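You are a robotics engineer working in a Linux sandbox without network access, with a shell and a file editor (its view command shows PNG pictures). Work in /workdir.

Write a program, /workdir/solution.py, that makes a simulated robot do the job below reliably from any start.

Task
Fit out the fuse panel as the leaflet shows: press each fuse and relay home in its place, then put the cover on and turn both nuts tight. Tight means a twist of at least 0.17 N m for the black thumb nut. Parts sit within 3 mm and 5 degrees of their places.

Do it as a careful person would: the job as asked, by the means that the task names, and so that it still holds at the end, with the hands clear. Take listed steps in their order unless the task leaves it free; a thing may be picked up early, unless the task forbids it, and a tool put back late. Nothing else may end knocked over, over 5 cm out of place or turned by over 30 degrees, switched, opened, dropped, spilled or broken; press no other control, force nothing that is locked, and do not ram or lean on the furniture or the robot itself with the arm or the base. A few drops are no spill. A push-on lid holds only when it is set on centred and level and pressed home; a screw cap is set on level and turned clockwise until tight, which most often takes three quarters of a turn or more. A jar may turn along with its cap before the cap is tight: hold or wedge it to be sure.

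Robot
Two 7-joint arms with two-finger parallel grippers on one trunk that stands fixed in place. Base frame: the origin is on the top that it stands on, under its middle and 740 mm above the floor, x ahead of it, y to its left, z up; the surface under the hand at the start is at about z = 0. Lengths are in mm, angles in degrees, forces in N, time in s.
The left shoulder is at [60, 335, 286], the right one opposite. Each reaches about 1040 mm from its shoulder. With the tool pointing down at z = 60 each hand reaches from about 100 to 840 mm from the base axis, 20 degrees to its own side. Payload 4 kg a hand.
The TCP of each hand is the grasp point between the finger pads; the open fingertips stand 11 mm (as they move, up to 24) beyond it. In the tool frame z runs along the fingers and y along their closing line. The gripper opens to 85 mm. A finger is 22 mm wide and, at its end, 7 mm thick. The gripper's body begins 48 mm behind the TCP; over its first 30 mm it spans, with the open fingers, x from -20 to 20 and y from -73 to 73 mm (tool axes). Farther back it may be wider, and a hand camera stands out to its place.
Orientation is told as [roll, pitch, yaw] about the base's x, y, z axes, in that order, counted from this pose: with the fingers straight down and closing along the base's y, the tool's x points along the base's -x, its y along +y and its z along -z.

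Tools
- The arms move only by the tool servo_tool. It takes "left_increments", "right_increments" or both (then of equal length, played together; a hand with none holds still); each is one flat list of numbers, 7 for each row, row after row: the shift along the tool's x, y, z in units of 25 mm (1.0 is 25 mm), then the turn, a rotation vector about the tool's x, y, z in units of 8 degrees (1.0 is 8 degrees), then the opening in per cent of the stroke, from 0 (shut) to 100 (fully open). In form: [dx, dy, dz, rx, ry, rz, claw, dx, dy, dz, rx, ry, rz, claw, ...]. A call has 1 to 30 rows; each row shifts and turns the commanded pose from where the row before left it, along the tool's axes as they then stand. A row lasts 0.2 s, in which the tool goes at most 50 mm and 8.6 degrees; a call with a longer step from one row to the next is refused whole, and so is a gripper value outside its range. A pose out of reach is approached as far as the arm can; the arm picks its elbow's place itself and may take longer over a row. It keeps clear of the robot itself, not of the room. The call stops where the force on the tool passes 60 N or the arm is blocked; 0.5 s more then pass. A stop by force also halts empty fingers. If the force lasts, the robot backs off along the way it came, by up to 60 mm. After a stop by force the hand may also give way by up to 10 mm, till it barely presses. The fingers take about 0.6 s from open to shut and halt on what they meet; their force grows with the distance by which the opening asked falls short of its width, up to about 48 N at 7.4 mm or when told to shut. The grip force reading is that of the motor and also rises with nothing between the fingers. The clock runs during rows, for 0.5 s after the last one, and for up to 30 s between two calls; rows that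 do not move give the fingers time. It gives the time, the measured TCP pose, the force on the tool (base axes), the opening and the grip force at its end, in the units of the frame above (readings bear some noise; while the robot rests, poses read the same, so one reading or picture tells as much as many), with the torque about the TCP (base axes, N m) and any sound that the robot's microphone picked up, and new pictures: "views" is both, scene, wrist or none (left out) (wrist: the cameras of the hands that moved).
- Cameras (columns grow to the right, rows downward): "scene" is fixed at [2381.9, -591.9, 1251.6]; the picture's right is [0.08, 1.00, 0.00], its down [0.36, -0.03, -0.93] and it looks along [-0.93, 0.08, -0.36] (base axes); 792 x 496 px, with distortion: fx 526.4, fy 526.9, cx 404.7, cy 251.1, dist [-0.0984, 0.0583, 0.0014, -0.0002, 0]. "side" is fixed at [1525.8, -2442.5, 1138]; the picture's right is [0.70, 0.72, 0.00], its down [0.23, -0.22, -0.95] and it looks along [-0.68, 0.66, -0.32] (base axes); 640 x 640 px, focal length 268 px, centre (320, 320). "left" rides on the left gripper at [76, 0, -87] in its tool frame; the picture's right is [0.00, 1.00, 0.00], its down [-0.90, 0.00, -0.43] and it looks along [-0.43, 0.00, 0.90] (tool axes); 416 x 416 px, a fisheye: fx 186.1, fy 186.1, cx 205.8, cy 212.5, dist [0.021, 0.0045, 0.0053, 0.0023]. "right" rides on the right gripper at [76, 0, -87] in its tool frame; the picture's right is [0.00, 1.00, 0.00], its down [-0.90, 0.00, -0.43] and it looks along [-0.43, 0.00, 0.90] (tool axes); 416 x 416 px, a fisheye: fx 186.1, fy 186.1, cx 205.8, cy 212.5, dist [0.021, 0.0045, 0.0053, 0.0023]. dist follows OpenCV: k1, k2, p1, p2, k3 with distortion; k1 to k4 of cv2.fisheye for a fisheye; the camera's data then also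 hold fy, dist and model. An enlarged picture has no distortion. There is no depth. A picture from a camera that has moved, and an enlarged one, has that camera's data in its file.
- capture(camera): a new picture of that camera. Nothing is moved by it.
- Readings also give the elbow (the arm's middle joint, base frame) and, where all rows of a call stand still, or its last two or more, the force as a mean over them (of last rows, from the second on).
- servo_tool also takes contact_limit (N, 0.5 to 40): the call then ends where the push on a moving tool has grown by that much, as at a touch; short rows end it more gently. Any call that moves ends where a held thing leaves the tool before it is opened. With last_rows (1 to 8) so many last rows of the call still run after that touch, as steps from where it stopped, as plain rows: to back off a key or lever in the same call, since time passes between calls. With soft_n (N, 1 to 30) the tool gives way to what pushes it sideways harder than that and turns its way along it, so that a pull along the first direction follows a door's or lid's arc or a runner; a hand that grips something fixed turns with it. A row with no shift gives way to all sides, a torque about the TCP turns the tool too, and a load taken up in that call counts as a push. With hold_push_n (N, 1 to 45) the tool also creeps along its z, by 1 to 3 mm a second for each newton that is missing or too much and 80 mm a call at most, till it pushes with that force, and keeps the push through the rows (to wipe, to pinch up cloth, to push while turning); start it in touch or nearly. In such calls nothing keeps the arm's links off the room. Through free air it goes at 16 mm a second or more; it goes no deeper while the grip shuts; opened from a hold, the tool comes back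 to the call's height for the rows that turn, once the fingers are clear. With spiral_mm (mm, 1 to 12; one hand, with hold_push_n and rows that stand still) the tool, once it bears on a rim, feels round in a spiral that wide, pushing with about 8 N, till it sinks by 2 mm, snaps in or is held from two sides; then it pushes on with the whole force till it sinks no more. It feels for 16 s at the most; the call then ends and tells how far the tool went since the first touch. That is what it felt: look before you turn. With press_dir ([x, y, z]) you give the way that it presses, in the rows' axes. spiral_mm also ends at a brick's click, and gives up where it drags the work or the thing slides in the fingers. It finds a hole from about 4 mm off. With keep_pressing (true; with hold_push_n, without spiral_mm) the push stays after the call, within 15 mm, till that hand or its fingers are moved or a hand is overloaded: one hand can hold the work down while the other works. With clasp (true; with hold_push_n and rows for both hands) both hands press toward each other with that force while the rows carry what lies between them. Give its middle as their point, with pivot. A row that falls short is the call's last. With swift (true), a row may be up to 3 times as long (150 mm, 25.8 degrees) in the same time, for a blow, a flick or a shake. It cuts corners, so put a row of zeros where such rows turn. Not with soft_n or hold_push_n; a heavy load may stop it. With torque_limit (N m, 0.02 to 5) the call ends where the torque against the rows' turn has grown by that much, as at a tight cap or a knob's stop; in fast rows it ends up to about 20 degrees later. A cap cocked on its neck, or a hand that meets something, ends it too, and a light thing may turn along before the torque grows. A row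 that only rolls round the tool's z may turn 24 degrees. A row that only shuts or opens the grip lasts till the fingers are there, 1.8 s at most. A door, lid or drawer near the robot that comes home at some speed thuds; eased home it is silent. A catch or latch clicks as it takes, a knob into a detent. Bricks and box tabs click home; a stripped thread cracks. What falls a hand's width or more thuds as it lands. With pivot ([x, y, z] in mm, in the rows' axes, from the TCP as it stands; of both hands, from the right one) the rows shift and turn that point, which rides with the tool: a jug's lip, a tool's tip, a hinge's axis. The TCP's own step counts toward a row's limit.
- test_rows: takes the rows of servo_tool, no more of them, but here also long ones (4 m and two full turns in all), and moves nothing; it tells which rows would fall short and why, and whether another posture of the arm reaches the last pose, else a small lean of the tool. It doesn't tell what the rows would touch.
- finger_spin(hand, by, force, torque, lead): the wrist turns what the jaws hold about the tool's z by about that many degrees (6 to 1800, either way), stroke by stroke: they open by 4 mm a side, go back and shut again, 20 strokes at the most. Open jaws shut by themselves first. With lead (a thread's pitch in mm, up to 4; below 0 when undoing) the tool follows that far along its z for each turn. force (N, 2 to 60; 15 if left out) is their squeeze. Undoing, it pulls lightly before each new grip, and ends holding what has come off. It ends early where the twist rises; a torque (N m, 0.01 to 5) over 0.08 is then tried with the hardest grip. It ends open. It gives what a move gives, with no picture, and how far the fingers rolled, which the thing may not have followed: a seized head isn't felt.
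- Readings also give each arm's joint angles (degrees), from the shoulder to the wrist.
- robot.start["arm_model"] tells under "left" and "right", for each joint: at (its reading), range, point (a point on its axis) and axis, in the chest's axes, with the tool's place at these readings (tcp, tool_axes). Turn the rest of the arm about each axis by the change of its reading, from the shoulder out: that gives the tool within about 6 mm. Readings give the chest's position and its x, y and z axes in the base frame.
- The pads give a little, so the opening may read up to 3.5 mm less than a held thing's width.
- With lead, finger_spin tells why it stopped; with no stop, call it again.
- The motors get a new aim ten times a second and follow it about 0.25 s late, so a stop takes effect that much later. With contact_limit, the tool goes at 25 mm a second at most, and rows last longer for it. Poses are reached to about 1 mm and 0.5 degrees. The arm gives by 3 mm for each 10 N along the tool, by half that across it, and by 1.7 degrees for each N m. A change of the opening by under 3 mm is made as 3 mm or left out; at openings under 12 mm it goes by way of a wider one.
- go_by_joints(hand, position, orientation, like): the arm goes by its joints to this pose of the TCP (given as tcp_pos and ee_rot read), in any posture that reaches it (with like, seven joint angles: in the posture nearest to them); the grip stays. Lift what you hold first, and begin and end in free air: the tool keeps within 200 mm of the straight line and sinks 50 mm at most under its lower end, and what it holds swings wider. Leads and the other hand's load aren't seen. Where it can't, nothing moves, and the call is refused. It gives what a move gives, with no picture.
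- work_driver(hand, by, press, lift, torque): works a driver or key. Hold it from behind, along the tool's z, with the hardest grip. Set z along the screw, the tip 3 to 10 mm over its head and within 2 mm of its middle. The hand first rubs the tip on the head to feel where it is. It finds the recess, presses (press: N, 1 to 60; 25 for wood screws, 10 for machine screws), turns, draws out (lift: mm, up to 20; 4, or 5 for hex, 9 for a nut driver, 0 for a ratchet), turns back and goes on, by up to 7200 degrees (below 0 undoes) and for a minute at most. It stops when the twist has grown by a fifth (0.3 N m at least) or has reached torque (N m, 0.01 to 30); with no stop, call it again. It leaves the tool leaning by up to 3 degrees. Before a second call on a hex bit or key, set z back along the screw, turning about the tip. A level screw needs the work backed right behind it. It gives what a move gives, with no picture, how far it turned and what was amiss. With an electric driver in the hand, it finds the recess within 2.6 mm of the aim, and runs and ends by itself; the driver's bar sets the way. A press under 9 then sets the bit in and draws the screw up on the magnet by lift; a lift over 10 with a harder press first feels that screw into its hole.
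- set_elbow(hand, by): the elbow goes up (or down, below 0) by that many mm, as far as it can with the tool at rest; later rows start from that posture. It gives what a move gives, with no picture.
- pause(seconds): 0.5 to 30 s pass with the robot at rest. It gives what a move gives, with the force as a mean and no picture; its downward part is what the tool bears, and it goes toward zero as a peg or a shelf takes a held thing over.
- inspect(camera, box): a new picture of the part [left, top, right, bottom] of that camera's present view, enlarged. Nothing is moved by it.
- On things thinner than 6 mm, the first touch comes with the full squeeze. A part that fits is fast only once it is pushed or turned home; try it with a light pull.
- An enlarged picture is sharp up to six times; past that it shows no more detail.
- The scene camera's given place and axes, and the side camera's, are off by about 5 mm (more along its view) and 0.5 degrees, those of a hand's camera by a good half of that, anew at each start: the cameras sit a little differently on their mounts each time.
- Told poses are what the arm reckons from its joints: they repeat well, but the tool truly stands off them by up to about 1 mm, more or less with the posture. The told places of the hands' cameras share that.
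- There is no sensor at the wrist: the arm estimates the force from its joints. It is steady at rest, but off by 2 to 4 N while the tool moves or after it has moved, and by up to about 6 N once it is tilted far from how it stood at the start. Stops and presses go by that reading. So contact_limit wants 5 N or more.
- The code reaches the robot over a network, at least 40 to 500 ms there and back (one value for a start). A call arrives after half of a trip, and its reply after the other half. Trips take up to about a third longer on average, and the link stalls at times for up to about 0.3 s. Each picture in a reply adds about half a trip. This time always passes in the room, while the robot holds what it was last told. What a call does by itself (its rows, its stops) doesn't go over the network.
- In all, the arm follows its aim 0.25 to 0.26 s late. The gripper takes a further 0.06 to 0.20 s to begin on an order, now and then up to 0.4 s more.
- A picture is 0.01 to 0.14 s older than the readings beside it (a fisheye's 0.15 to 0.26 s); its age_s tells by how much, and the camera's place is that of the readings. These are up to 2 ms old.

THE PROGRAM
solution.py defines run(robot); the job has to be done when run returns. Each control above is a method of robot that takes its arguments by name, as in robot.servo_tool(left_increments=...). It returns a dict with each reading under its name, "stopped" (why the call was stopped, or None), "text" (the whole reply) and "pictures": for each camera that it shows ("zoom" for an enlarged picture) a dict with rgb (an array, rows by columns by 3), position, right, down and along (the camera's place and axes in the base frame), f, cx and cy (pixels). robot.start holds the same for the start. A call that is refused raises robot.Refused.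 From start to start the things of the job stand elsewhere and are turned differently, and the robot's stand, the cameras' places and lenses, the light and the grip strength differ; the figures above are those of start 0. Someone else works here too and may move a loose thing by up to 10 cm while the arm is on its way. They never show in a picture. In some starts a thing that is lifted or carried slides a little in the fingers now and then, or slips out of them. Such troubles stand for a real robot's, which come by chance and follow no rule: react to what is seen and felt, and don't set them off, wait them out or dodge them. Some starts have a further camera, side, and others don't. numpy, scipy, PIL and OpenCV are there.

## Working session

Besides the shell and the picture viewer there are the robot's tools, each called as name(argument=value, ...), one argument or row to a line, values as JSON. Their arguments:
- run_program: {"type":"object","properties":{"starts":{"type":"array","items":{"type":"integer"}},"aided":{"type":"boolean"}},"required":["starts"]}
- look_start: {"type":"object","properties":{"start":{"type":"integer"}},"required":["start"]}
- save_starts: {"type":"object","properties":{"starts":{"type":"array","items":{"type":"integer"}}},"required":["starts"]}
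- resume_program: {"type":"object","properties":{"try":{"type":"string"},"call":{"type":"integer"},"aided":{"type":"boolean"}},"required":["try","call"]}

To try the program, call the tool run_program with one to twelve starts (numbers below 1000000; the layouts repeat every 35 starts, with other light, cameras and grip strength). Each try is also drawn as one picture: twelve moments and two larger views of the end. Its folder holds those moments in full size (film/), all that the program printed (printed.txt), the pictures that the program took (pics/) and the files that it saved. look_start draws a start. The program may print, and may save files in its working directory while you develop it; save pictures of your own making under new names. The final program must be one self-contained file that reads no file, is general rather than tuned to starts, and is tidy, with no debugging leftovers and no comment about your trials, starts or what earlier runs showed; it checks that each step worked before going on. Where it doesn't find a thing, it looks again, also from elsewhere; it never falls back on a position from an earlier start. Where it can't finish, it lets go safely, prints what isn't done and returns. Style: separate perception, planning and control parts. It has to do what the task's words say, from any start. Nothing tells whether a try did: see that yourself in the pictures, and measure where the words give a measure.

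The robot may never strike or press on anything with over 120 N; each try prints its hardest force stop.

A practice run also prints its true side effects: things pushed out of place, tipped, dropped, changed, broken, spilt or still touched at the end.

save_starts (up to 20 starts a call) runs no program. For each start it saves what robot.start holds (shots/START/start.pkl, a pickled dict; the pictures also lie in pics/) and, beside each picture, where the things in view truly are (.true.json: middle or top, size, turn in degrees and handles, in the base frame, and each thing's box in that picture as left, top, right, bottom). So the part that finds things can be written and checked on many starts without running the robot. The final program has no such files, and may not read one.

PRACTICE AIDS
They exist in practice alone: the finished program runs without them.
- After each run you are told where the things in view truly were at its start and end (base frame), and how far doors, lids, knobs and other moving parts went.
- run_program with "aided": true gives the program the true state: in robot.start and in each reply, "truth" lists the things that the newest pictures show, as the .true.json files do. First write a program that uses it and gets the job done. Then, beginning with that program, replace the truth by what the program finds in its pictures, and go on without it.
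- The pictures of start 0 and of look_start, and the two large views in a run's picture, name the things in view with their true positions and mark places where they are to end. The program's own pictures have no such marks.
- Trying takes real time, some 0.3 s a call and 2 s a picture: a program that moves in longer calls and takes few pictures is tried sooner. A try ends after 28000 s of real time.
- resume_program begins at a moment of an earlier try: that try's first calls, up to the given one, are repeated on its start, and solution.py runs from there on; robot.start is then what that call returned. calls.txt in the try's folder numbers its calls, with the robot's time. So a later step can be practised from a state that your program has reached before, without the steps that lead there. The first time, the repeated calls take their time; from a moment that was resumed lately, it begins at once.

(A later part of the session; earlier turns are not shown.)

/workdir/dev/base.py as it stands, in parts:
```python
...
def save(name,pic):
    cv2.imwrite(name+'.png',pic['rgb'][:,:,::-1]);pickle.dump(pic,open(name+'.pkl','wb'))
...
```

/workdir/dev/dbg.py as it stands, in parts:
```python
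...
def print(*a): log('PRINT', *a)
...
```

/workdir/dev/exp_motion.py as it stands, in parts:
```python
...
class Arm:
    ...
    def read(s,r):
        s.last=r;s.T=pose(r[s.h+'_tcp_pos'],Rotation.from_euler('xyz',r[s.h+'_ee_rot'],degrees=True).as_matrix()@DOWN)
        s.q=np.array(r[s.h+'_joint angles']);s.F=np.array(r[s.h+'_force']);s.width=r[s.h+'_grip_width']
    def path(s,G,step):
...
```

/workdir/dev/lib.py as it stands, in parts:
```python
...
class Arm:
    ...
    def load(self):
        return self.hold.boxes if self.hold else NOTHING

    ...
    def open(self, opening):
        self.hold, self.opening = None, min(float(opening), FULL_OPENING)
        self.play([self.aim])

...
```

View /workdir/runs/057_start241/film.png

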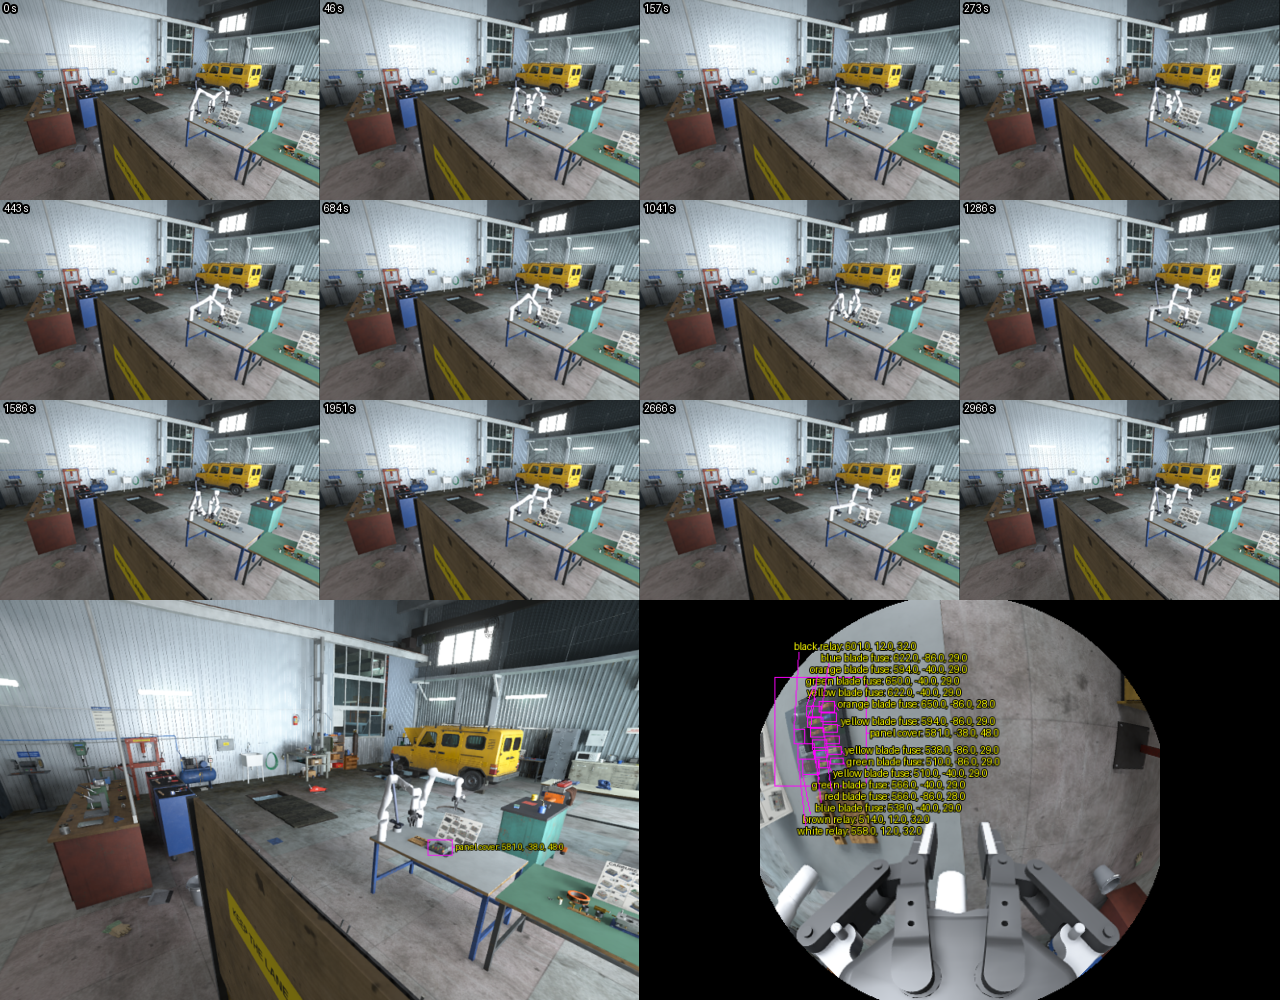

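```bash
cd /workdir; cat runs/057_start224/pics/999_zoom.json; echo; cat > tmp/fin.py <<'E'
import sys,glob,json,os,numpy as np,cv2
from PIL import Image,ImageDraw
run=sys.argv[1]
panel={224:(580,-40),225:(530,-90),226:(580,-40),228:(580,-40),229:(580,-40),231:(580,-40),234:(580,-90),235:(480,-40),236:(580,-40),238:(580,-90),240:(580,-40),241:(580,-40)}
ds=sorted(glob.glob(f'runs/{run}_*'));S=170
im=Image.new('RGB',(S*9,S*4))
for n,d in enumerate(ds):
    s=int(d.split('start')[-1]);C=[l.split() for l in open(d+'/calls.txt') if l[0].isdigit()]
    nut=[int(c[0]) for i,c in enumerate(C) if c[3]=='inspect' and any(x[3]=='finger_spin' for x in C[max(i-12,0):i]) and not any(x[3] in('inspect','go_by_joints') for x in C[max(j for j in range(i) if C[j][3]=='finger_spin'):i])]
    P={int(os.path.basename(p).split('_')[0]):p for p in glob.glob(d+'/pics/*_zoom.png')}
    first=min(int(c[0]) for c in C if c[3]=='finger_spin')
    tiles=[]
    best=None
    for k in sorted(P):
        if k>first: break
        j=json.load(open(P[k][:-3]+'json'));q=np.array([panel[s][0]+66,panel[s][1]+52,45])-j['position'];z=q@j['along']
        u,v=j['cx']+j['f']*(q@j['right'])/z,j['cy']+j['f']*(q@j['down'])/z;I=Image.open(P[k]);r=j['f']*30/z
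        if z>250 and r<u<I.size[0]-r and r<v<I.size[1]-r and r>25: best=(k,I.crop((int(u-1.5*r),int(v-1.5*r),int(u+1.5*r),int(v+1.5*r))))
    tiles=[best[1]]+[Image.open(P[k]) for k in nut]
    print(s,best[0],nut,sum(c[3]=='finger_spin' for c in C))
    for i,t in enumerate(tiles[:3]): im.paste(t.resize((S,S),Image.LANCZOS),((n%3*3+i)*S,n//3*S))
    ImageDraw.Draw(im).text((n%3*3*S+2,n//3*S+2),str(s),fill='red')
im.save('tmp/a.png')
E
python tmp/fin.py 057
```

```text
{"position": [418.9, -40.8, 111.3], "right": [1.0, 0.0024, 0.0008], "down": [0.0, -0.3343, 0.9425], "along": [0.0025, -0.9425, -0.3343], "f": 789.8, "cx": 204.6, "cy": 59.9, "age_s": 0.194}Traceback (most recent call last):
  File "/workdir/tmp/fin.py", line 19, in <module>
    tiles=[best[1]]+[Image.open(P[k]) for k in nut]
                                ~^^^
KeyError: 1303
```

```bash
cd /workdir; ls runs/057_start224/pics/*.png | xargs -n1 basename | sort -n | tail -12; grep inspect runs/057_start224/calls.txt | tail -12;  grep -c inspect runs/057_start224/calls.txt; ls runs/057_start224/pics/*zoom.png | wc -l
```

```text
1276_zoom.png
1277_zoom.png
1282_zoom.png
1374_zoom.png
1380_zoom.png
1384_zoom.png
1387_zoom.png
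1391_zoom.png
1401_zoom.png
1402_zoom.png
1410_zoom.png
1507_zoom.png
1208 2292.5 s inspect
1209 2293.2 s inspect
1214 2298.9 s inspect
1303 2667.6 s inspect
1309 2686.4 s inspect
1313 2702.8 s inspect
1316 2706.7 s inspect
1320 2716.3 s inspect
1330 2734.9 s inspect
1331 2735.3 s inspect
1339 2748.6 s inspect
1433 3130.8 s inspect
300
300
```

```bash
cd /workdir; python - <<'E'
s=open('tmp/fin.py').read()
s=s.replace("    first=min(","    P=dict(zip([int(c[0]) for c in C if c[3]=='inspect'],[P[k] for k in sorted(P)]))\n    first=min(")
open('tmp/fin.py','w').write(s)
E
python tmp/fin.py 057
```

```text
224 1137 [1303, 1433] 79
225 1132 [1320, 1486] 80
226 1015 [1226, 1356] 80
228 1124 [1336, 1466] 80
229 1035 [1222, 1435] 80
231 1017 [1220, 1341] 80
234 1034 [1231, 1351] 80
235 1097 [1276, 1430] 80
236 998 [1256, 1414] 79
238 1130 [1309, 1445] 81
240 1035 [1220, 1355] 80
241 1138 [1317, 1467] 80
```

View /workdir/tmp/a.png

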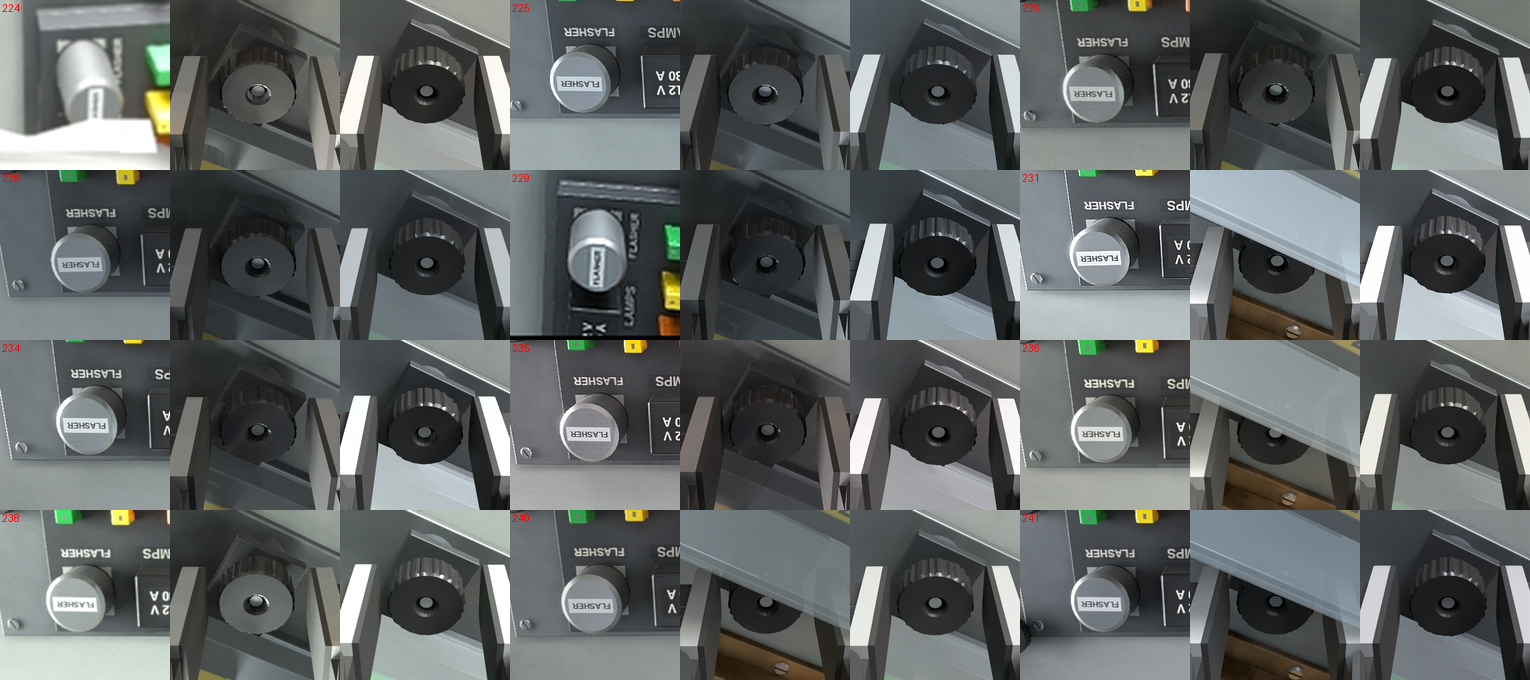

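```bash
cd /workdir; cp tmp/a.png keep/057_flasher_nuts.png; python - <<'E'
import glob,os
from PIL import Image
im=Image.new('RGB',(4*370,3*370))
for n,d in enumerate(sorted(glob.glob('runs/057_*'))):
    P=sorted(glob.glob(d+'/pics/*_zoom.png'),key=lambda p:int(os.path.basename(p).split('_')[0]))
    im.paste(Image.open(P[4]).resize((370,370),Image.LANCZOS),(n%4*370,n//4*370))
im.save('tmp/b.png')
E
```

```text
(no output)
```

View /workdir/tmp/b.png

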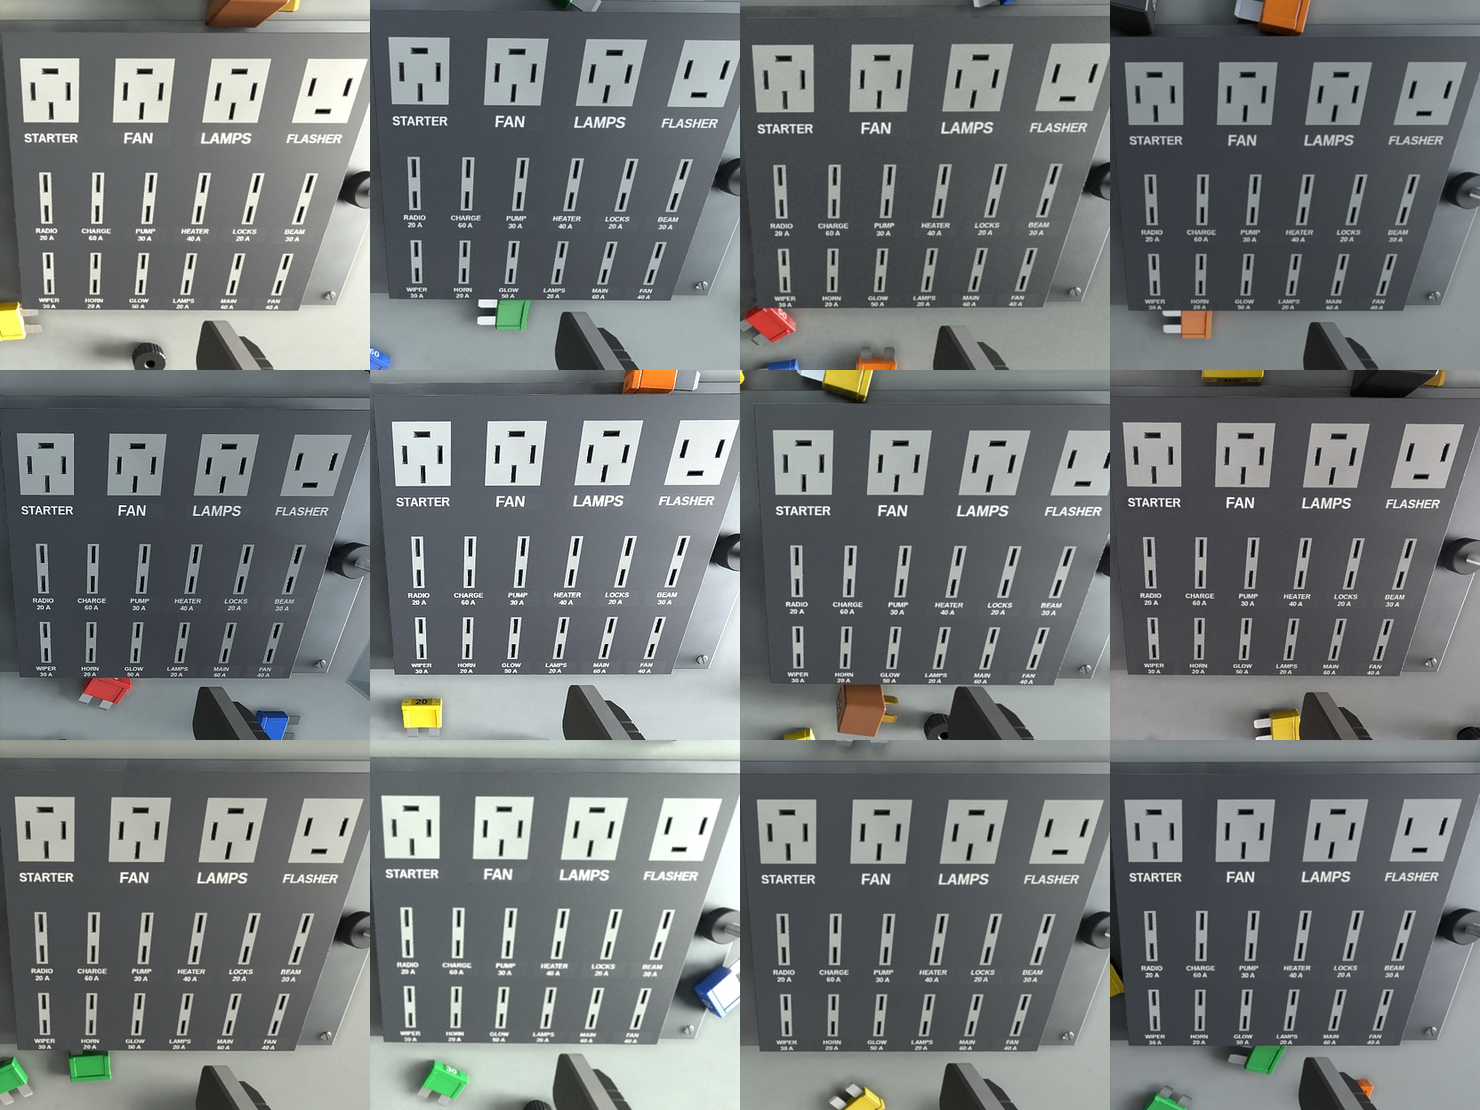

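run_program(
  starts=[227,230,232,237,239,242,244,245,247,249,253],
)

```text
start 227: the program ran to its end; ended at 3224 s after 1543 calls; force stops 0; side effects: none; picture: runs/058_start227/film.png
truly, at the start (base frame, mm): panel cover middle [899.0, -96.0, 34.0], turned -141.0 degrees; yellow blade fuse middle [358.0, -231.0, 4.0], turned 175.0 degrees; yellow blade fuse middle [197.0, 87.0, 4.0], turned 34.0 degrees; yellow blade fuse middle [81.0, -60.0, 4.0], turned 62.0 degrees; yellow blade fuse middle [160.0, 169.0, 4.0], turned -68.0 degrees; green blade fuse middle [57.0, -120.0, 4.0], turned 124.0 degrees; green blade fuse middle [237.0, -6.0, 4.0], turned 145.0 degrees; green blade fuse middle [351.0, 64.0, 4.0], turned -168.0 degrees; orange blade fuse middle [278.0, -227.0, 4.0], turned 158.0 degrees; orange blade fuse middle [265.0, -166.0, 4.0], turned 135.0 degrees; red blade fuse middle [502.0, -207.0, 4.0], turned 118.0 degrees; blue blade fuse middle [409.0, -132.0, 7.0], turned -90.0 degrees; blue blade fuse middle [289.0, 77.0, 4.0], turned -118.0 degrees; brown relay middle [439.0, 57.0, 16.0], turned 90.0 degrees; white relay middle [384.0, 141.0, 14.0], turned -9.0 degrees; black relay middle [93.0, 98.0, 14.0], turned 105.0 degrees
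truly, at the end (base frame, mm): panel cover middle [481.0, -38.0, 48.0], turned 0.0 degrees; yellow blade fuse middle [494.0, -86.0, 28.0], turned -180.0 degrees; yellow blade fuse middle [410.0, -40.0, 28.0], turned -180.0 degrees; yellow blade fuse middle [438.0, -86.0, 28.0], turned 180.0 degrees; yellow blade fuse middle [522.0, -40.0, 29.0], turned 180.0 degrees; green blade fuse middle [466.0, -40.0, 28.0], turned -180.0 degrees; green blade fuse middle [410.0, -86.0, 28.0], turned 180.0 degrees; green blade fuse middle [550.0, -40.0, 28.0], turned 180.0 degrees; orange blade fuse middle [494.0, -40.0, 29.0], turned 180.0 degrees; orange blade fuse middle [550.0, -86.0, 28.0], turned 180.0 degrees; red blade fuse middle [466.0, -86.0, 28.0], turned 180.0 degrees; blue blade fuse middle [522.0, -86.0, 29.0], turned 180.0 degrees; blue blade fuse middle [438.0, -40.0, 28.0], turned 180.0 degrees; brown relay middle [414.0, 12.0, 32.0], turned 0.0 degrees; white relay middle [458.0, 12.0, 32.0], turned 0.0 degrees; black relay middle [502.0, 12.0, 32.0], turned 0.0 degrees
Setback: the right jaws shut to 0.0 mm on the yellow fuse.
The panel is fitted out, covered and screwed tight.

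start 230: the program ran to its end; ended at 2888 s after 1434 calls; force stops 1, the hardest at 60 N; side effects: none; picture: runs/058_start230/film.png
truly, at the start (base frame, mm): panel cover middle [971.0, -31.0, 34.0], turned 57.0 degrees; yellow blade fuse middle [437.0, 34.0, 7.0], turned 0.0 degrees; yellow blade fuse middle [151.0, -140.0, 4.0], turned -59.0 degrees; yellow blade fuse middle [204.0, 70.0, 4.0], turned -177.0 degrees; yellow blade fuse middle [280.0, 96.0, 4.0], turned -103.0 degrees; green blade fuse middle [380.0, -7.0, 4.0], turned 177.0 degrees; green blade fuse middle [618.0, -167.0, 4.0], turned -69.0 degrees; green blade fuse middle [243.0, -8.0, 6.0], turned 90.0 degrees; orange blade fuse middle [234.0, -232.0, 4.0], turned -68.0 degrees; orange blade fuse middle [566.0, 83.0, 4.0], turned 91.0 degrees; red blade fuse middle [367.0, -166.0, 4.0], turned 83.0 degrees; blue blade fuse middle [363.0, 125.0, 4.0], turned 127.0 degrees; blue blade fuse middle [498.0, -203.0, 4.0], turned 0.0 degrees; brown relay middle [674.0, 123.0, 14.0], turned -77.0 degrees; white relay middle [294.0, -212.0, 14.0], turned -135.0 degrees; black relay middle [120.0, -3.0, 14.0], turned 0.0 degrees
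truly, at the end (base frame, mm): panel cover middle [581.0, -38.0, 48.0], turned 0.0 degrees; yellow blade fuse middle [510.0, -40.0, 28.0], turned 0.0 degrees; yellow blade fuse middle [538.0, -86.0, 28.0], turned -180.0 degrees; yellow blade fuse middle [622.0, -40.0, 29.0], turned -180.0 degrees; yellow blade fuse middle [594.0, -86.0, 28.0], turned -180.0 degrees; green blade fuse middle [650.0, -40.0, 29.0], turned 0.0 degrees; green blade fuse middle [510.0, -86.0, 29.0], turned 0.0 degrees; green blade fuse middle [566.0, -40.0, 28.0], turned -180.0 degrees; orange blade fuse middle [650.0, -86.0, 28.0], turned 0.0 degrees; orange blade fuse middle [594.0, -40.0, 28.0], turned -180.0 degrees; red blade fuse middle [566.0, -86.0, 29.0], turned 180.0 degrees; blue blade fuse middle [538.0, -40.0, 29.0], turned -180.0 degrees; blue blade fuse middle [622.0, -86.0, 28.0], turned -180.0 degrees; brown relay middle [514.0, 12.0, 32.0], turned 0.0 degrees; white relay middle [558.0, 12.0, 32.0], turned -1.0 degrees; black relay middle [602.0, 12.0, 32.0], turned 0.0 degrees
The panel is fitted out, covered and screwed tight.

start 232: the program ran to its end; ended at 3537 s after 1577 calls; force stops 0; side effects: none; picture: runs/058_start232/film.png
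truly, at the start (base frame, mm): panel cover middle [924.0, 46.0, 34.0], turned -65.0 degrees; yellow blade fuse middle [424.0, -188.0, 4.0], turned -90.0 degrees; yellow blade fuse middle [587.0, -188.0, 4.0], turned -109.0 degrees; yellow blade fuse middle [261.0, -313.0, 4.0], turned 33.0 degrees; yellow blade fuse middle [468.0, 26.0, 4.0], turned -143.0 degrees; green blade fuse middle [555.0, 32.0, 4.0], turned -167.0 degrees; green blade fuse middle [180.0, -135.0, 4.0], turned -13.0 degrees; green blade fuse middle [441.0, -236.0, 4.0], turned 3.0 degrees; orange blade fuse middle [275.0, -221.0, 4.0], turned 21.0 degrees; orange blade fuse middle [122.0, -25.0, 4.0], turned 52.0 degrees; red blade fuse middle [277.0, 91.0, 4.0], turned -143.0 degrees; blue blade fuse middle [580.0, 5.0, 4.0], turned 82.0 degrees; blue blade fuse middle [435.0, -28.0, 6.0], turned 180.0 degrees; brown relay middle [637.0, 29.0, 14.0], turned -154.0 degrees; white relay middle [467.0, 103.0, 14.0], turned 92.0 degrees; black relay middle [319.0, -291.0, 14.0], turned -67.0 degrees
truly, at the end (base frame, mm): panel cover middle [581.0, -88.0, 48.0], turned 180.0 degrees; yellow blade fuse middle [538.0, -136.0, 29.0], turned 0.0 degrees; yellow blade fuse middle [594.0, -136.0, 29.0], turned 180.0 degrees; yellow blade fuse middle [622.0, -90.0, 29.0], turned -180.0 degrees; yellow blade fuse middle [510.0, -90.0, 29.0], turned -180.0 degrees; green blade fuse middle [566.0, -90.0, 29.0], turned -180.0 degrees; green blade fuse middle [650.0, -90.0, 29.0], turned -180.0 degrees; green blade fuse middle [510.0, -136.0, 29.0], turned 180.0 degrees; orange blade fuse middle [650.0, -136.0, 28.0], turned -180.0 degrees; orange blade fuse middle [594.0, -90.0, 29.0], turned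 180.0 degrees; red blade fuse middle [566.0, -136.0, 28.0], turned -180.0 degrees; blue blade fuse middle [538.0, -90.0, 28.0], turned -180.0 degrees; blue blade fuse middle [622.0, -136.0, 29.0], turned 0.0 degrees; brown relay middle [514.0, -38.0, 32.0], turned 0.0 degrees; white relay middle [557.0, -38.0, 32.0], turned 0.0 degrees; black relay middle [602.0, -38.0, 32.0], turned 0.0 degrees
Setback: the white relay did not go into its seat.
Setback: the white relay jammed in its seat.
Setback: the cover is no longer where it was.
The panel is fitted out, covered and screwed tight.

start 237: the program ran to its end; ended at 2761 s after 1331 calls; force stops 0; side effects: none; picture: runs/058_start237/film.png
truly, at the start (base frame, mm): panel cover middle [918.0, 9.0, 34.0], turned -103.0 degrees; yellow blade fuse middle [451.0, -157.0, 4.0], turned 40.0 degrees; yellow blade fuse middle [468.0, -106.0, 8.0], turned -116.0 degrees; yellow blade fuse middle [159.0, -2.0, 4.0], turned 123.0 degrees; yellow blade fuse middle [461.0, -30.0, 21.0], turned -52.0 degrees; green blade fuse middle [564.0, -205.0, 4.0], turned 5.0 degrees; green blade fuse middle [686.0, 19.0, 8.0], turned 61.0 degrees; green blade fuse middle [322.0, -247.0, 4.0], turned 154.0 degrees; orange blade fuse middle [564.0, -259.0, 4.0], turned 14.0 degrees; orange blade fuse middle [353.0, 112.0, 4.0], turned 57.0 degrees; red blade fuse middle [237.0, -131.0, 4.0], turned -51.0 degrees; blue blade fuse middle [456.0, 94.0, 4.0], turned 27.0 degrees; blue blade fuse middle [380.0, -204.0, 4.0], turned -117.0 degrees; brown relay middle [588.0, 94.0, 14.0], turned 102.0 degrees; white relay middle [259.0, 162.0, 14.0], turned -84.0 degrees; black relay middle [470.0, 23.0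, 18.0], turned 133.0 degrees
truly, at the end (base frame, mm): panel cover middle [581.0, -38.0, 48.0], turned 0.0 degrees; yellow blade fuse middle [538.0, -86.0, 29.0], turned 180.0 degrees; yellow blade fuse middle [510.0, -40.0, 29.0], turned 180.0 degrees; yellow blade fuse middle [622.0, -40.0, 28.0], turned 180.0 degrees; yellow blade fuse middle [594.0, -86.0, 29.0], turned -180.0 degrees; green blade fuse middle [650.0, -40.0, 29.0], turned 180.0 degrees; green blade fuse middle [566.0, -40.0, 29.0], turned 180.0 degrees; green blade fuse middle [510.0, -86.0, 28.0], turned -180.0 degrees; orange blade fuse middle [594.0, -40.0, 29.0], turned 180.0 degrees; orange blade fuse middle [650.0, -86.0, 29.0], turned 180.0 degrees; red blade fuse middle [566.0, -86.0, 29.0], turned -180.0 degrees; blue blade fuse middle [538.0, -40.0, 28.0], turned -180.0 degrees; blue blade fuse middle [622.0, -86.0, 29.0], turned 180.0 degrees; brown relay middle [513.0, 12.0, 32.0], turned 0.0 degrees; white relay middle [558.0, 12.0, 32.0], turned 0.0 degrees; black relay middle [602.0, 12.0, 32.0], turned 0.0 degrees
The panel is fitted out, covered and screwed tight.

start 239: the program ran to its end; ended at 3226 s after 1476 calls; force stops 0; side effects: none; picture: runs/058_start239/film.png
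truly, at the start (base frame, mm): panel cover middle [920.0, 132.0, 34.0], turned 58.0 degrees; yellow blade fuse middle [490.0, -129.0, 4.0], turned -90.0 degrees; yellow blade fuse middle [242.0, 167.0, 4.0], turned 133.0 degrees; yellow blade fuse middle [377.0, 78.0, 4.0], turned -63.0 degrees; yellow blade fuse middle [291.0, 103.0, 4.0], turned -151.0 degrees; green blade fuse middle [593.0, -132.0, 7.0], turned -90.0 degrees; green blade fuse middle [438.0, -52.0, 7.0], turned 180.0 degrees; green blade fuse middle [264.0, -7.0, 4.0], turned 136.0 degrees; orange blade fuse middle [270.0, -201.0, 4.0], turned 139.0 degrees; orange blade fuse middle [540.0, 166.0, 4.0], turned -70.0 degrees; red blade fuse middle [182.0, -157.0, 4.0], turned 16.0 degrees; blue blade fuse middle [451.0, 92.0, 4.0], turned 57.0 degrees; blue blade fuse middle [587.0, -214.0, 4.0], turned -117.0 degrees; brown relay middle [527.0, -244.0, 14.0], turned -137.0 degrees; white relay middle [444.0, -262.0, 14.0], turned -170.0 degrees; black relay middle [376.0, -210.0, 14.0], turned -158.0 degrees
truly, at the end (base frame, mm): panel cover middle [580.0, -39.0, 48.0], turned 0.0 degrees; yellow blade fuse middle [538.0, -86.0, 29.0], turned 180.0 degrees; yellow blade fuse middle [594.0, -86.0, 28.0], turned 180.0 degrees; yellow blade fuse middle [622.0, -40.0, 28.0], turned -180.0 degrees; yellow blade fuse middle [510.0, -40.0, 29.0], turned -180.0 degrees; green blade fuse middle [650.0, -40.0, 29.0], turned 180.0 degrees; green blade fuse middle [566.0, -40.0, 29.0], turned 180.0 degrees; green blade fuse middle [510.0, -86.0, 29.0], turned -180.0 degrees; orange blade fuse middle [650.0, -86.0, 29.0], turned -180.0 degrees; orange blade fuse middle [594.0, -40.0, 29.0], turned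 -180.0 degrees; red blade fuse middle [566.0, -86.0, 28.0], turned -180.0 degrees; blue blade fuse middle [538.0, -40.0, 29.0], turned 0.0 degrees; blue blade fuse middle [622.0, -86.0, 28.0], turned 180.0 degrees; brown relay middle [514.0, 12.0, 32.0], turned 0.0 degrees; white relay middle [557.0, 12.0, 32.0], turned 0.0 degrees; black relay middle [602.0, 12.0, 32.0], turned 0.0 degrees
Setback: the flasher relay jammed in its seat.
Setback: the flasher relay jammed in its seat.
The panel is fitted out, covered and screwed tight.

start 242: the program ran to its end; ended at 3146 s after 1471 calls; force stops 0; side effects: none; picture: runs/058_start242/film.png
truly, at the start (base frame, mm): panel cover middle [912.0, 20.0, 34.0], turned 150.0 degrees; yellow blade fuse middle [482.0, -278.0, 4.0], turned -78.0 degrees; yellow blade fuse middle [151.0, -75.0, 4.0], turned 162.0 degrees; yellow blade fuse middle [371.0, 2.0, 12.0], turned 99.0 degrees; yellow blade fuse middle [428.0, -152.0, 4.0], turned -83.0 degrees; green blade fuse middle [427.0, -241.0, 4.0], turned -32.0 degrees; green blade fuse middle [559.0, -185.0, 4.0], turned -34.0 degrees; green blade fuse middle [551.0, 156.0, 4.0], turned -37.0 degrees; orange blade fuse middle [329.0, 100.0, 4.0], turned 148.0 degrees; orange blade fuse middle [570.0, 87.0, 4.0], turned -155.0 degrees; red blade fuse middle [446.0, -55.0, 8.0], turned -180.0 degrees; blue blade fuse middle [404.0, 102.0, 4.0], turned 1.0 degrees; blue blade fuse middle [581.0, -268.0, 4.0], turned -150.0 degrees; brown relay middle [221.0, 123.0, 14.0], turned -55.0 degrees; white relay middle [391.0, 215.0, 14.0], turned -154.0 degrees; black relay middle [433.0, 36.0, 18.0], turned -78.0 degrees
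truly, at the end (base frame, mm): panel cover middle [581.0, -38.0, 48.0], turned 180.0 degrees; yellow blade fuse middle [538.0, -86.0, 28.0], turned 180.0 degrees; yellow blade fuse middle [622.0, -40.0, 28.0], turned -180.0 degrees; yellow blade fuse middle [594.0, -86.0, 28.0], turned 0.0 degrees; yellow blade fuse middle [510.0, -40.0, 29.0], turned 180.0 degrees; green blade fuse middle [566.0, -40.0, 28.0], turned 180.0 degrees; green blade fuse middle [510.0, -86.0, 29.0], turned 180.0 degrees; green blade fuse middle [650.0, -40.0, 29.0], turned -180.0 degrees; orange blade fuse middle [650.0, -86.0, 28.0], turned 180.0 degrees; orange blade fuse middle [594.0, -40.0, 29.0], turned -180.0 degrees; red blade fuse middle [566.0, -86.0, 28.0], turned 180.0 degrees; blue blade fuse middle [538.0, -40.0, 28.0], turned -180.0 degrees; blue blade fuse middle [622.0, -86.0, 29.0], turned 180.0 degrees; brown relay middle [514.0, 12.0, 32.0], turned 0.0 degrees; white relay middle [557.0, 12.0, 32.0], turned 0.0 degrees; black relay middle [602.0, 12.0, 32.0], turned 0.0 degrees
Setback: the green fuse slipped from the right hand.
The panel is fitted out, covered and screwed tight.

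start 244: the program ran to its end; ended at 2959 s after 1420 calls; force stops 0; side effects: none; picture: runs/058_start244/film.png
truly, at the start (base frame, mm): panel cover middle [961.0, 73.0, 34.0], turned -167.0 degrees; yellow blade fuse middle [174.0, -40.0, 4.0], turned -45.0 degrees; yellow blade fuse middle [548.0, 138.0, 4.0], turned -120.0 degrees; yellow blade fuse middle [519.0, -145.0, 4.0], turned 147.0 degrees; yellow blade fuse middle [487.0, 84.0, 4.0], turned -3.0 degrees; green blade fuse middle [449.0, -230.0, 4.0], turned -62.0 degrees; green blade fuse middle [302.0, -218.0, 4.0], turned 153.0 degrees; green blade fuse middle [140.0, -107.0, 4.0], turned -104.0 degrees; orange blade fuse middle [229.0, -117.0, 8.0], turned -97.0 degrees; orange blade fuse middle [326.0, 102.0, 4.0], turned -142.0 degrees; red blade fuse middle [611.0, 60.0, 5.0], turned 88.0 degrees; blue blade fuse middle [473.0, -67.0, 8.0], turned -60.0 degrees; blue blade fuse middle [186.0, 88.0, 4.0], turned 173.0 degrees; brown relay middle [433.0, -37.0, 17.0], turned 0.0 degrees; white relay middle [507.0, -266.0, 14.0], turned 162.0 degrees; black relay middle [611.0, -151.0, 14.0], turned -163.0 degrees
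truly, at the end (base frame, mm): panel cover middle [581.0, -37.0, 48.0], turned 180.0 degrees; yellow blade fuse middle [510.0, -40.0, 28.0], turned 180.0 degrees; yellow blade fuse middle [538.0, -86.0, 28.0], turned -180.0 degrees; yellow blade fuse middle [594.0, -86.0, 29.0], turned 180.0 degrees; yellow blade fuse middle [622.0, -40.0, 29.0], turned -180.0 degrees; green blade fuse middle [566.0, -40.0, 29.0], turned 180.0 degrees; green blade fuse middle [650.0, -40.0, 29.0], turned 180.0 degrees; green blade fuse middle [510.0, -86.0, 29.0], turned 0.0 degrees; orange blade fuse middle [650.0, -86.0, 28.0], turned -180.0 degrees; orange blade fuse middle [594.0, -40.0, 29.0], turned -180.0 degrees; red blade fuse middle [566.0, -86.0, 28.0], turned -180.0 degrees; blue blade fuse middle [538.0, -40.0, 28.0], turned -180.0 degrees; blue blade fuse middle [622.0, -86.0, 28.0], turned 180.0 degrees; brown relay middle [514.0, 12.0, 32.0], turned 0.0 degrees; white relay middle [558.0, 12.0, 32.0], turned 0.0 degrees; black relay middle [602.0, 12.0, 32.0], turned 0.0 degrees
Setback: the thumb nut slipped from the right hand.
The panel is fitted out, covered and screwed tight.

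start 245: the program ran to its end; ended at 2939 s after 1364 calls; force stops 0; side effects: none; picture: runs/058_start245/film.png
truly, at the start (base frame, mm): panel cover middle [872.0, -7.0, 34.0], turned -2.0 degrees; yellow blade fuse middle [171.0, 46.0, 4.0], turned 63.0 degrees; yellow blade fuse middle [131.0, -98.0, 4.0], turned 5.0 degrees; yellow blade fuse middle [379.0, 81.0, 4.0], turned -53.0 degrees; yellow blade fuse middle [552.0, 90.0, 4.0], turned -111.0 degrees; green blade fuse middle [313.0, -218.0, 4.0], turned -127.0 degrees; green blade fuse middle [435.0, 51.0, 4.0], turned -5.0 degrees; green blade fuse middle [218.0, 105.0, 4.0], turned -25.0 degrees; orange blade fuse middle [470.0, 12.0, 8.0], turned -180.0 degrees; orange blade fuse middle [300.0, 128.0, 4.0], turned -53.0 degrees; red blade fuse middle [580.0, -250.0, 4.0], turned 2.0 degrees; blue blade fuse middle [545.0, -171.0, 4.0], turned -37.0 degrees; blue blade fuse middle [463.0, 134.0, 4.0], turned 12.0 degrees; brown relay middle [495.0, -261.0, 14.0], turned -140.0 degrees; white relay middle [231.0, 177.0, 14.0], turned -53.0 degrees; black relay middle [258.0, -229.0, 14.0], turned 95.0 degrees
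truly, at the end (base frame, mm): panel cover middle [581.0, -38.0, 48.0], turned 0.0 degrees; yellow blade fuse middle [538.0, -86.0, 29.0], turned -180.0 degrees; yellow blade fuse middle [622.0, -40.0, 28.0], turned 180.0 degrees; yellow blade fuse middle [594.0, -86.0, 29.0], turned -180.0 degrees; yellow blade fuse middle [510.0, -40.0, 29.0], turned -180.0 degrees; green blade fuse middle [566.0, -40.0, 29.0], turned 0.0 degrees; green blade fuse middle [650.0, -40.0, 29.0], turned -180.0 degrees; green blade fuse middle [510.0, -86.0, 29.0], turned 180.0 degrees; orange blade fuse middle [650.0, -86.0, 29.0], turned -180.0 degrees; orange blade fuse middle [594.0, -40.0, 29.0], turned -180.0 degrees; red blade fuse middle [566.0, -86.0, 28.0], turned 180.0 degrees; blue blade fuse middle [622.0, -86.0, 29.0], turned 180.0 degrees; blue blade fuse middle [538.0, -40.0, 28.0], turned 180.0 degrees; brown relay middle [514.0, 12.0, 32.0], turned -1.0 degrees; white relay middle [558.0, 12.0, 32.0], turned -1.0 degrees; black relay middle [602.0, 12.0, 32.0], turned 0.0 degrees
The panel is fitted out, covered and screwed tight.

start 247: the program ran to its end; ended at 2850 s after 1384 calls; force stops 0; side effects: none; picture: runs/058_start247/film.png
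truly, at the start (base frame, mm): panel cover middle [881.0, -75.0, 34.0], turned -175.0 degrees; yellow blade fuse middle [345.0, 97.0, 4.0], turned 121.0 degrees; yellow blade fuse middle [226.0, -47.0, 4.0], turned 179.0 degrees; yellow blade fuse middle [527.0, -248.0, 4.0], turned -127.0 degrees; yellow blade fuse middle [653.0, -202.0, 4.0], turned -91.0 degrees; green blade fuse middle [166.0, 71.0, 4.0], turned -152.0 degrees; green blade fuse middle [296.0, -144.0, 4.0], turned 23.0 degrees; green blade fuse middle [284.0, -226.0, 4.0], turned 85.0 degrees; orange blade fuse middle [460.0, 122.0, 4.0], turned 105.0 degrees; orange blade fuse middle [157.0, -76.0, 4.0], turned -72.0 degrees; red blade fuse middle [137.0, -19.0, 4.0], turned 147.0 degrees; blue blade fuse middle [534.0, 79.0, 4.0], turned 109.0 degrees; blue blade fuse middle [620.0, 118.0, 4.0], turned -57.0 degrees; brown relay middle [346.0, -261.0, 14.0], turned 80.0 degrees; white relay middle [447.0, -251.0, 14.0], turned -14.0 degrees; black relay middle [196.0, 131.0, 14.0], turned -138.0 degrees
truly, at the end (base frame, mm): panel cover middle [581.0, -38.0, 48.0], turned 0.0 degrees; yellow blade fuse middle [622.0, -40.0, 28.0], turned 180.0 degrees; yellow blade fuse middle [510.0, -40.0, 29.0], turned 180.0 degrees; yellow blade fuse middle [538.0, -86.0, 29.0], turned 180.0 degrees; yellow blade fuse middle [594.0, -86.0, 29.0], turned 180.0 degrees; green blade fuse middle [650.0, -40.0, 28.0], turned 180.0 degrees; green blade fuse middle [566.0, -40.0, 28.0], turned 180.0 degrees; green blade fuse middle [510.0, -86.0, 29.0], turned 180.0 degrees; orange blade fuse middle [594.0, -40.0, 29.0], turned -180.0 degrees; orange blade fuse middle [650.0, -86.0, 28.0], turned 0.0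 degrees; red blade fuse middle [566.0, -86.0, 28.0], turned -180.0 degrees; blue blade fuse middle [538.0, -40.0, 29.0], turned -180.0 degrees; blue blade fuse middle [622.0, -86.0, 29.0], turned -180.0 degrees; brown relay middle [514.0, 12.0, 32.0], turned 0.0 degrees; white relay middle [557.0, 12.0, 32.0], turned 0.0 degrees; black relay middle [602.0, 12.0, 32.0], turned 0.0 degrees
The panel is fitted out, covered and screwed tight.

start 249: the program ran to its end; ended at 3662 s after 1519 calls; force stops 1, the hardest at 60 N; side effects: none; picture: runs/058_start249/film.png
truly, at the start (base frame, mm): panel cover middle [937.0, -24.0, 34.0], turned 14.0 degrees; yellow blade fuse middle [405.0, -148.0, 8.0], turned -175.0 degrees; yellow blade fuse middle [274.0, -54.0, 4.0], turned 2.0 degrees; yellow blade fuse middle [281.0, -226.0, 4.0], turned -47.0 degrees; yellow blade fuse middle [151.0, -278.0, 4.0], turned -155.0 degrees; green blade fuse middle [426.0, -59.0, 8.0], turned -93.0 degrees; green blade fuse middle [494.0, -208.0, 4.0], turned 121.0 degrees; green blade fuse middle [147.0, -220.0, 4.0], turned -100.0 degrees; orange blade fuse middle [406.0, 42.0, 4.0], turned 94.0 degrees; orange blade fuse middle [647.0, 73.0, 4.0], turned -69.0 degrees; red blade fuse middle [465.0, -299.0, 4.0], turned -156.0 degrees; blue blade fuse middle [513.0, 26.0, 4.0], turned -148.0 degrees; blue blade fuse middle [198.0, -220.0, 4.0], turned 81.0 degrees; brown relay middle [113.0, -90.0, 14.0], turned 26.0 degrees; white relay middle [229.0, 122.0, 14.0], turned 55.0 degrees; black relay middle [341.0, -283.0, 14.0], turned -116.0 degrees
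truly, at the end (base frame, mm): panel cover middle [531.0, -88.0, 48.0], turned 0.0 degrees; yellow blade fuse middle [460.0, -90.0, 29.0], turned 180.0 degrees; yellow blade fuse middle [488.0, -136.0, 28.0], turned 180.0 degrees; yellow blade fuse middle [572.0, -90.0, 29.0], turned -180.0 degrees; yellow blade fuse middle [544.0, -136.0, 29.0], turned -180.0 degrees; green blade fuse middle [600.0, -90.0, 28.0], turned -180.0 degrees; green blade fuse middle [460.0, -136.0, 29.0], turned 180.0 degrees; green blade fuse middle [516.0, -90.0, 28.0], turned 0.0 degrees; orange blade fuse middle [544.0, -90.0, 28.0], turned -180.0 degrees; orange blade fuse middle [600.0, -136.0, 29.0], turned -180.0 degrees; red blade fuse middle [516.0, -136.0, 29.0], turned 180.0 degrees; blue blade fuse middle [488.0, -90.0, 28.0], turned -180.0 degrees; blue blade fuse middle [572.0, -136.0, 28.0], turned -180.0 degrees; brown relay middle [464.0, -38.0, 32.0], turned 0.0 degrees; white relay middle [508.0, -38.0, 32.0], turned 0.0 degrees; black relay middle [552.0, -38.0, 32.0], turned 0.0 degrees
Setback: the thumb nut slipped from the left hand.
The panel is fitted out, covered and screwed tight.

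start 253: the program ran to its end; ended at 3038 s after 1411 calls; force stops 0; side effects: none; picture: runs/058_start253/film.png
truly, at the start (base frame, mm): panel cover middle [922.0, 13.0, 34.0], turned -173.0 degrees; yellow blade fuse middle [530.0, 116.0, 4.0], turned -139.0 degrees; yellow blade fuse middle [492.0, -293.0, 4.0], turned -40.0 degrees; yellow blade fuse middle [318.0, -175.0, 4.0], turned 33.0 degrees; yellow blade fuse middle [451.0, 95.0, 4.0], turned 135.0 degrees; green blade fuse middle [229.0, 63.0, 7.0], turned 102.0 degrees; green blade fuse middle [320.0, 110.0, 4.0], turned -45.0 degrees; green blade fuse middle [175.0, 132.0, 4.0], turned 8.0 degrees; orange blade fuse middle [536.0, 58.0, 6.0], turned 90.0 degrees; orange blade fuse middle [467.0, -229.0, 4.0], turned 142.0 degrees; red blade fuse middle [743.0, -7.0, 4.0], turned 94.0 degrees; blue blade fuse middle [155.0, -163.0, 4.0], turned -114.0 degrees; blue blade fuse middle [514.0, -164.0, 4.0], turned -103.0 degrees; brown relay middle [386.0, 115.0, 14.0], turned -83.0 degrees; white relay middle [475.0, 1.0, 18.0], turned 89.0 degrees; black relay middle [201.0, -237.0, 14.0], turned 127.0 degrees
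truly, at the end (base frame, mm): panel cover middle [581.0, -38.0, 48.0], turned 0.0 degrees; yellow blade fuse middle [622.0, -40.0, 28.0], turned -180.0 degrees; yellow blade fuse middle [538.0, -86.0, 28.0], turned 180.0 degrees; yellow blade fuse middle [594.0, -86.0, 29.0], turned 180.0 degrees; yellow blade fuse middle [510.0, -40.0, 29.0], turned -180.0 degrees; green blade fuse middle [510.0, -86.0, 29.0], turned 0.0 degrees; green blade fuse middle [566.0, -40.0, 28.0], turned 0.0 degrees; green blade fuse middle [650.0, -40.0, 28.0], turned -180.0 degrees; orange blade fuse middle [650.0, -86.0, 28.0], turned -180.0 degrees; orange blade fuse middle [594.0, -40.0, 29.0], turned 180.0 degrees; red blade fuse middle [566.0, -86.0, 28.0], turned -180.0 degrees; blue blade fuse middle [538.0, -40.0, 29.0], turned -180.0 degrees; blue blade fuse middle [622.0, -86.0, 29.0], turned 180.0 degrees; brown relay middle [514.0, 12.0, 32.0], turned 0.0 degrees; white relay middle [557.0, 12.0, 32.0], turned 0.0 degrees; black relay middle [602.0, 12.0, 32.0], turned 0.0 degrees
The panel is fitted out, covered and screwed tight.
```

```bash
cd /workdir; python - <<'E'
s=open('tmp/fin.py').read()
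s=s.replace("ds=sorted(","import collections;panel=collections.defaultdict(lambda:(580,-40),{**panel,227:(480,-40),232:(580,-90),249:(530,-90)})\nds=sorted(")
open('tmp/fin.py','w').write(s)
E
python tmp/fin.py 058; cmp solution.py keep/solution_057.py && echo same; cat runs/05[78]_*/printed.txt | sed -E 's/(left|right) //; s/(yellow|green|orange|red|blue|white|brown|black) //' | sort | uniq -c
```

```text
227 27 [1419, 1541] 80
230 73 [1277, 1431] 80
232 1212 [1425, 1575] 80
237 73 [1201, 1329] 80
239 73 [1327, 1474] 80
242 73 [1342, 1469] 80
244 1070 [1257, 1418] 80
245 73 [1206, 1362] 80
247 1025 [1236, 1382] 80
249 1061 [1299, 1516] 80
253 73 [1257, 1409] 80
same
      1 Setback: the cover is no longer where it was.
      1 Setback: the fingers met something beside the fuse.
      2 Setback: the flasher relay jammed in its seat.
      4 Setback: the fuse slipped from the hand.
      2 Setback: the jaws shut to 0.0 mm on the fuse.
      1 Setback: the jaws shut to 0.0 mm on the relay.
      2 Setback: the relay did not go into its seat.
      1 Setback: the relay is no longer where it was.
      1 Setback: the relay jammed in its seat.
      3 Setback: the thumb nut slipped from the hand.
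     23 The panel is fitted out, coveand screwed tight.
```

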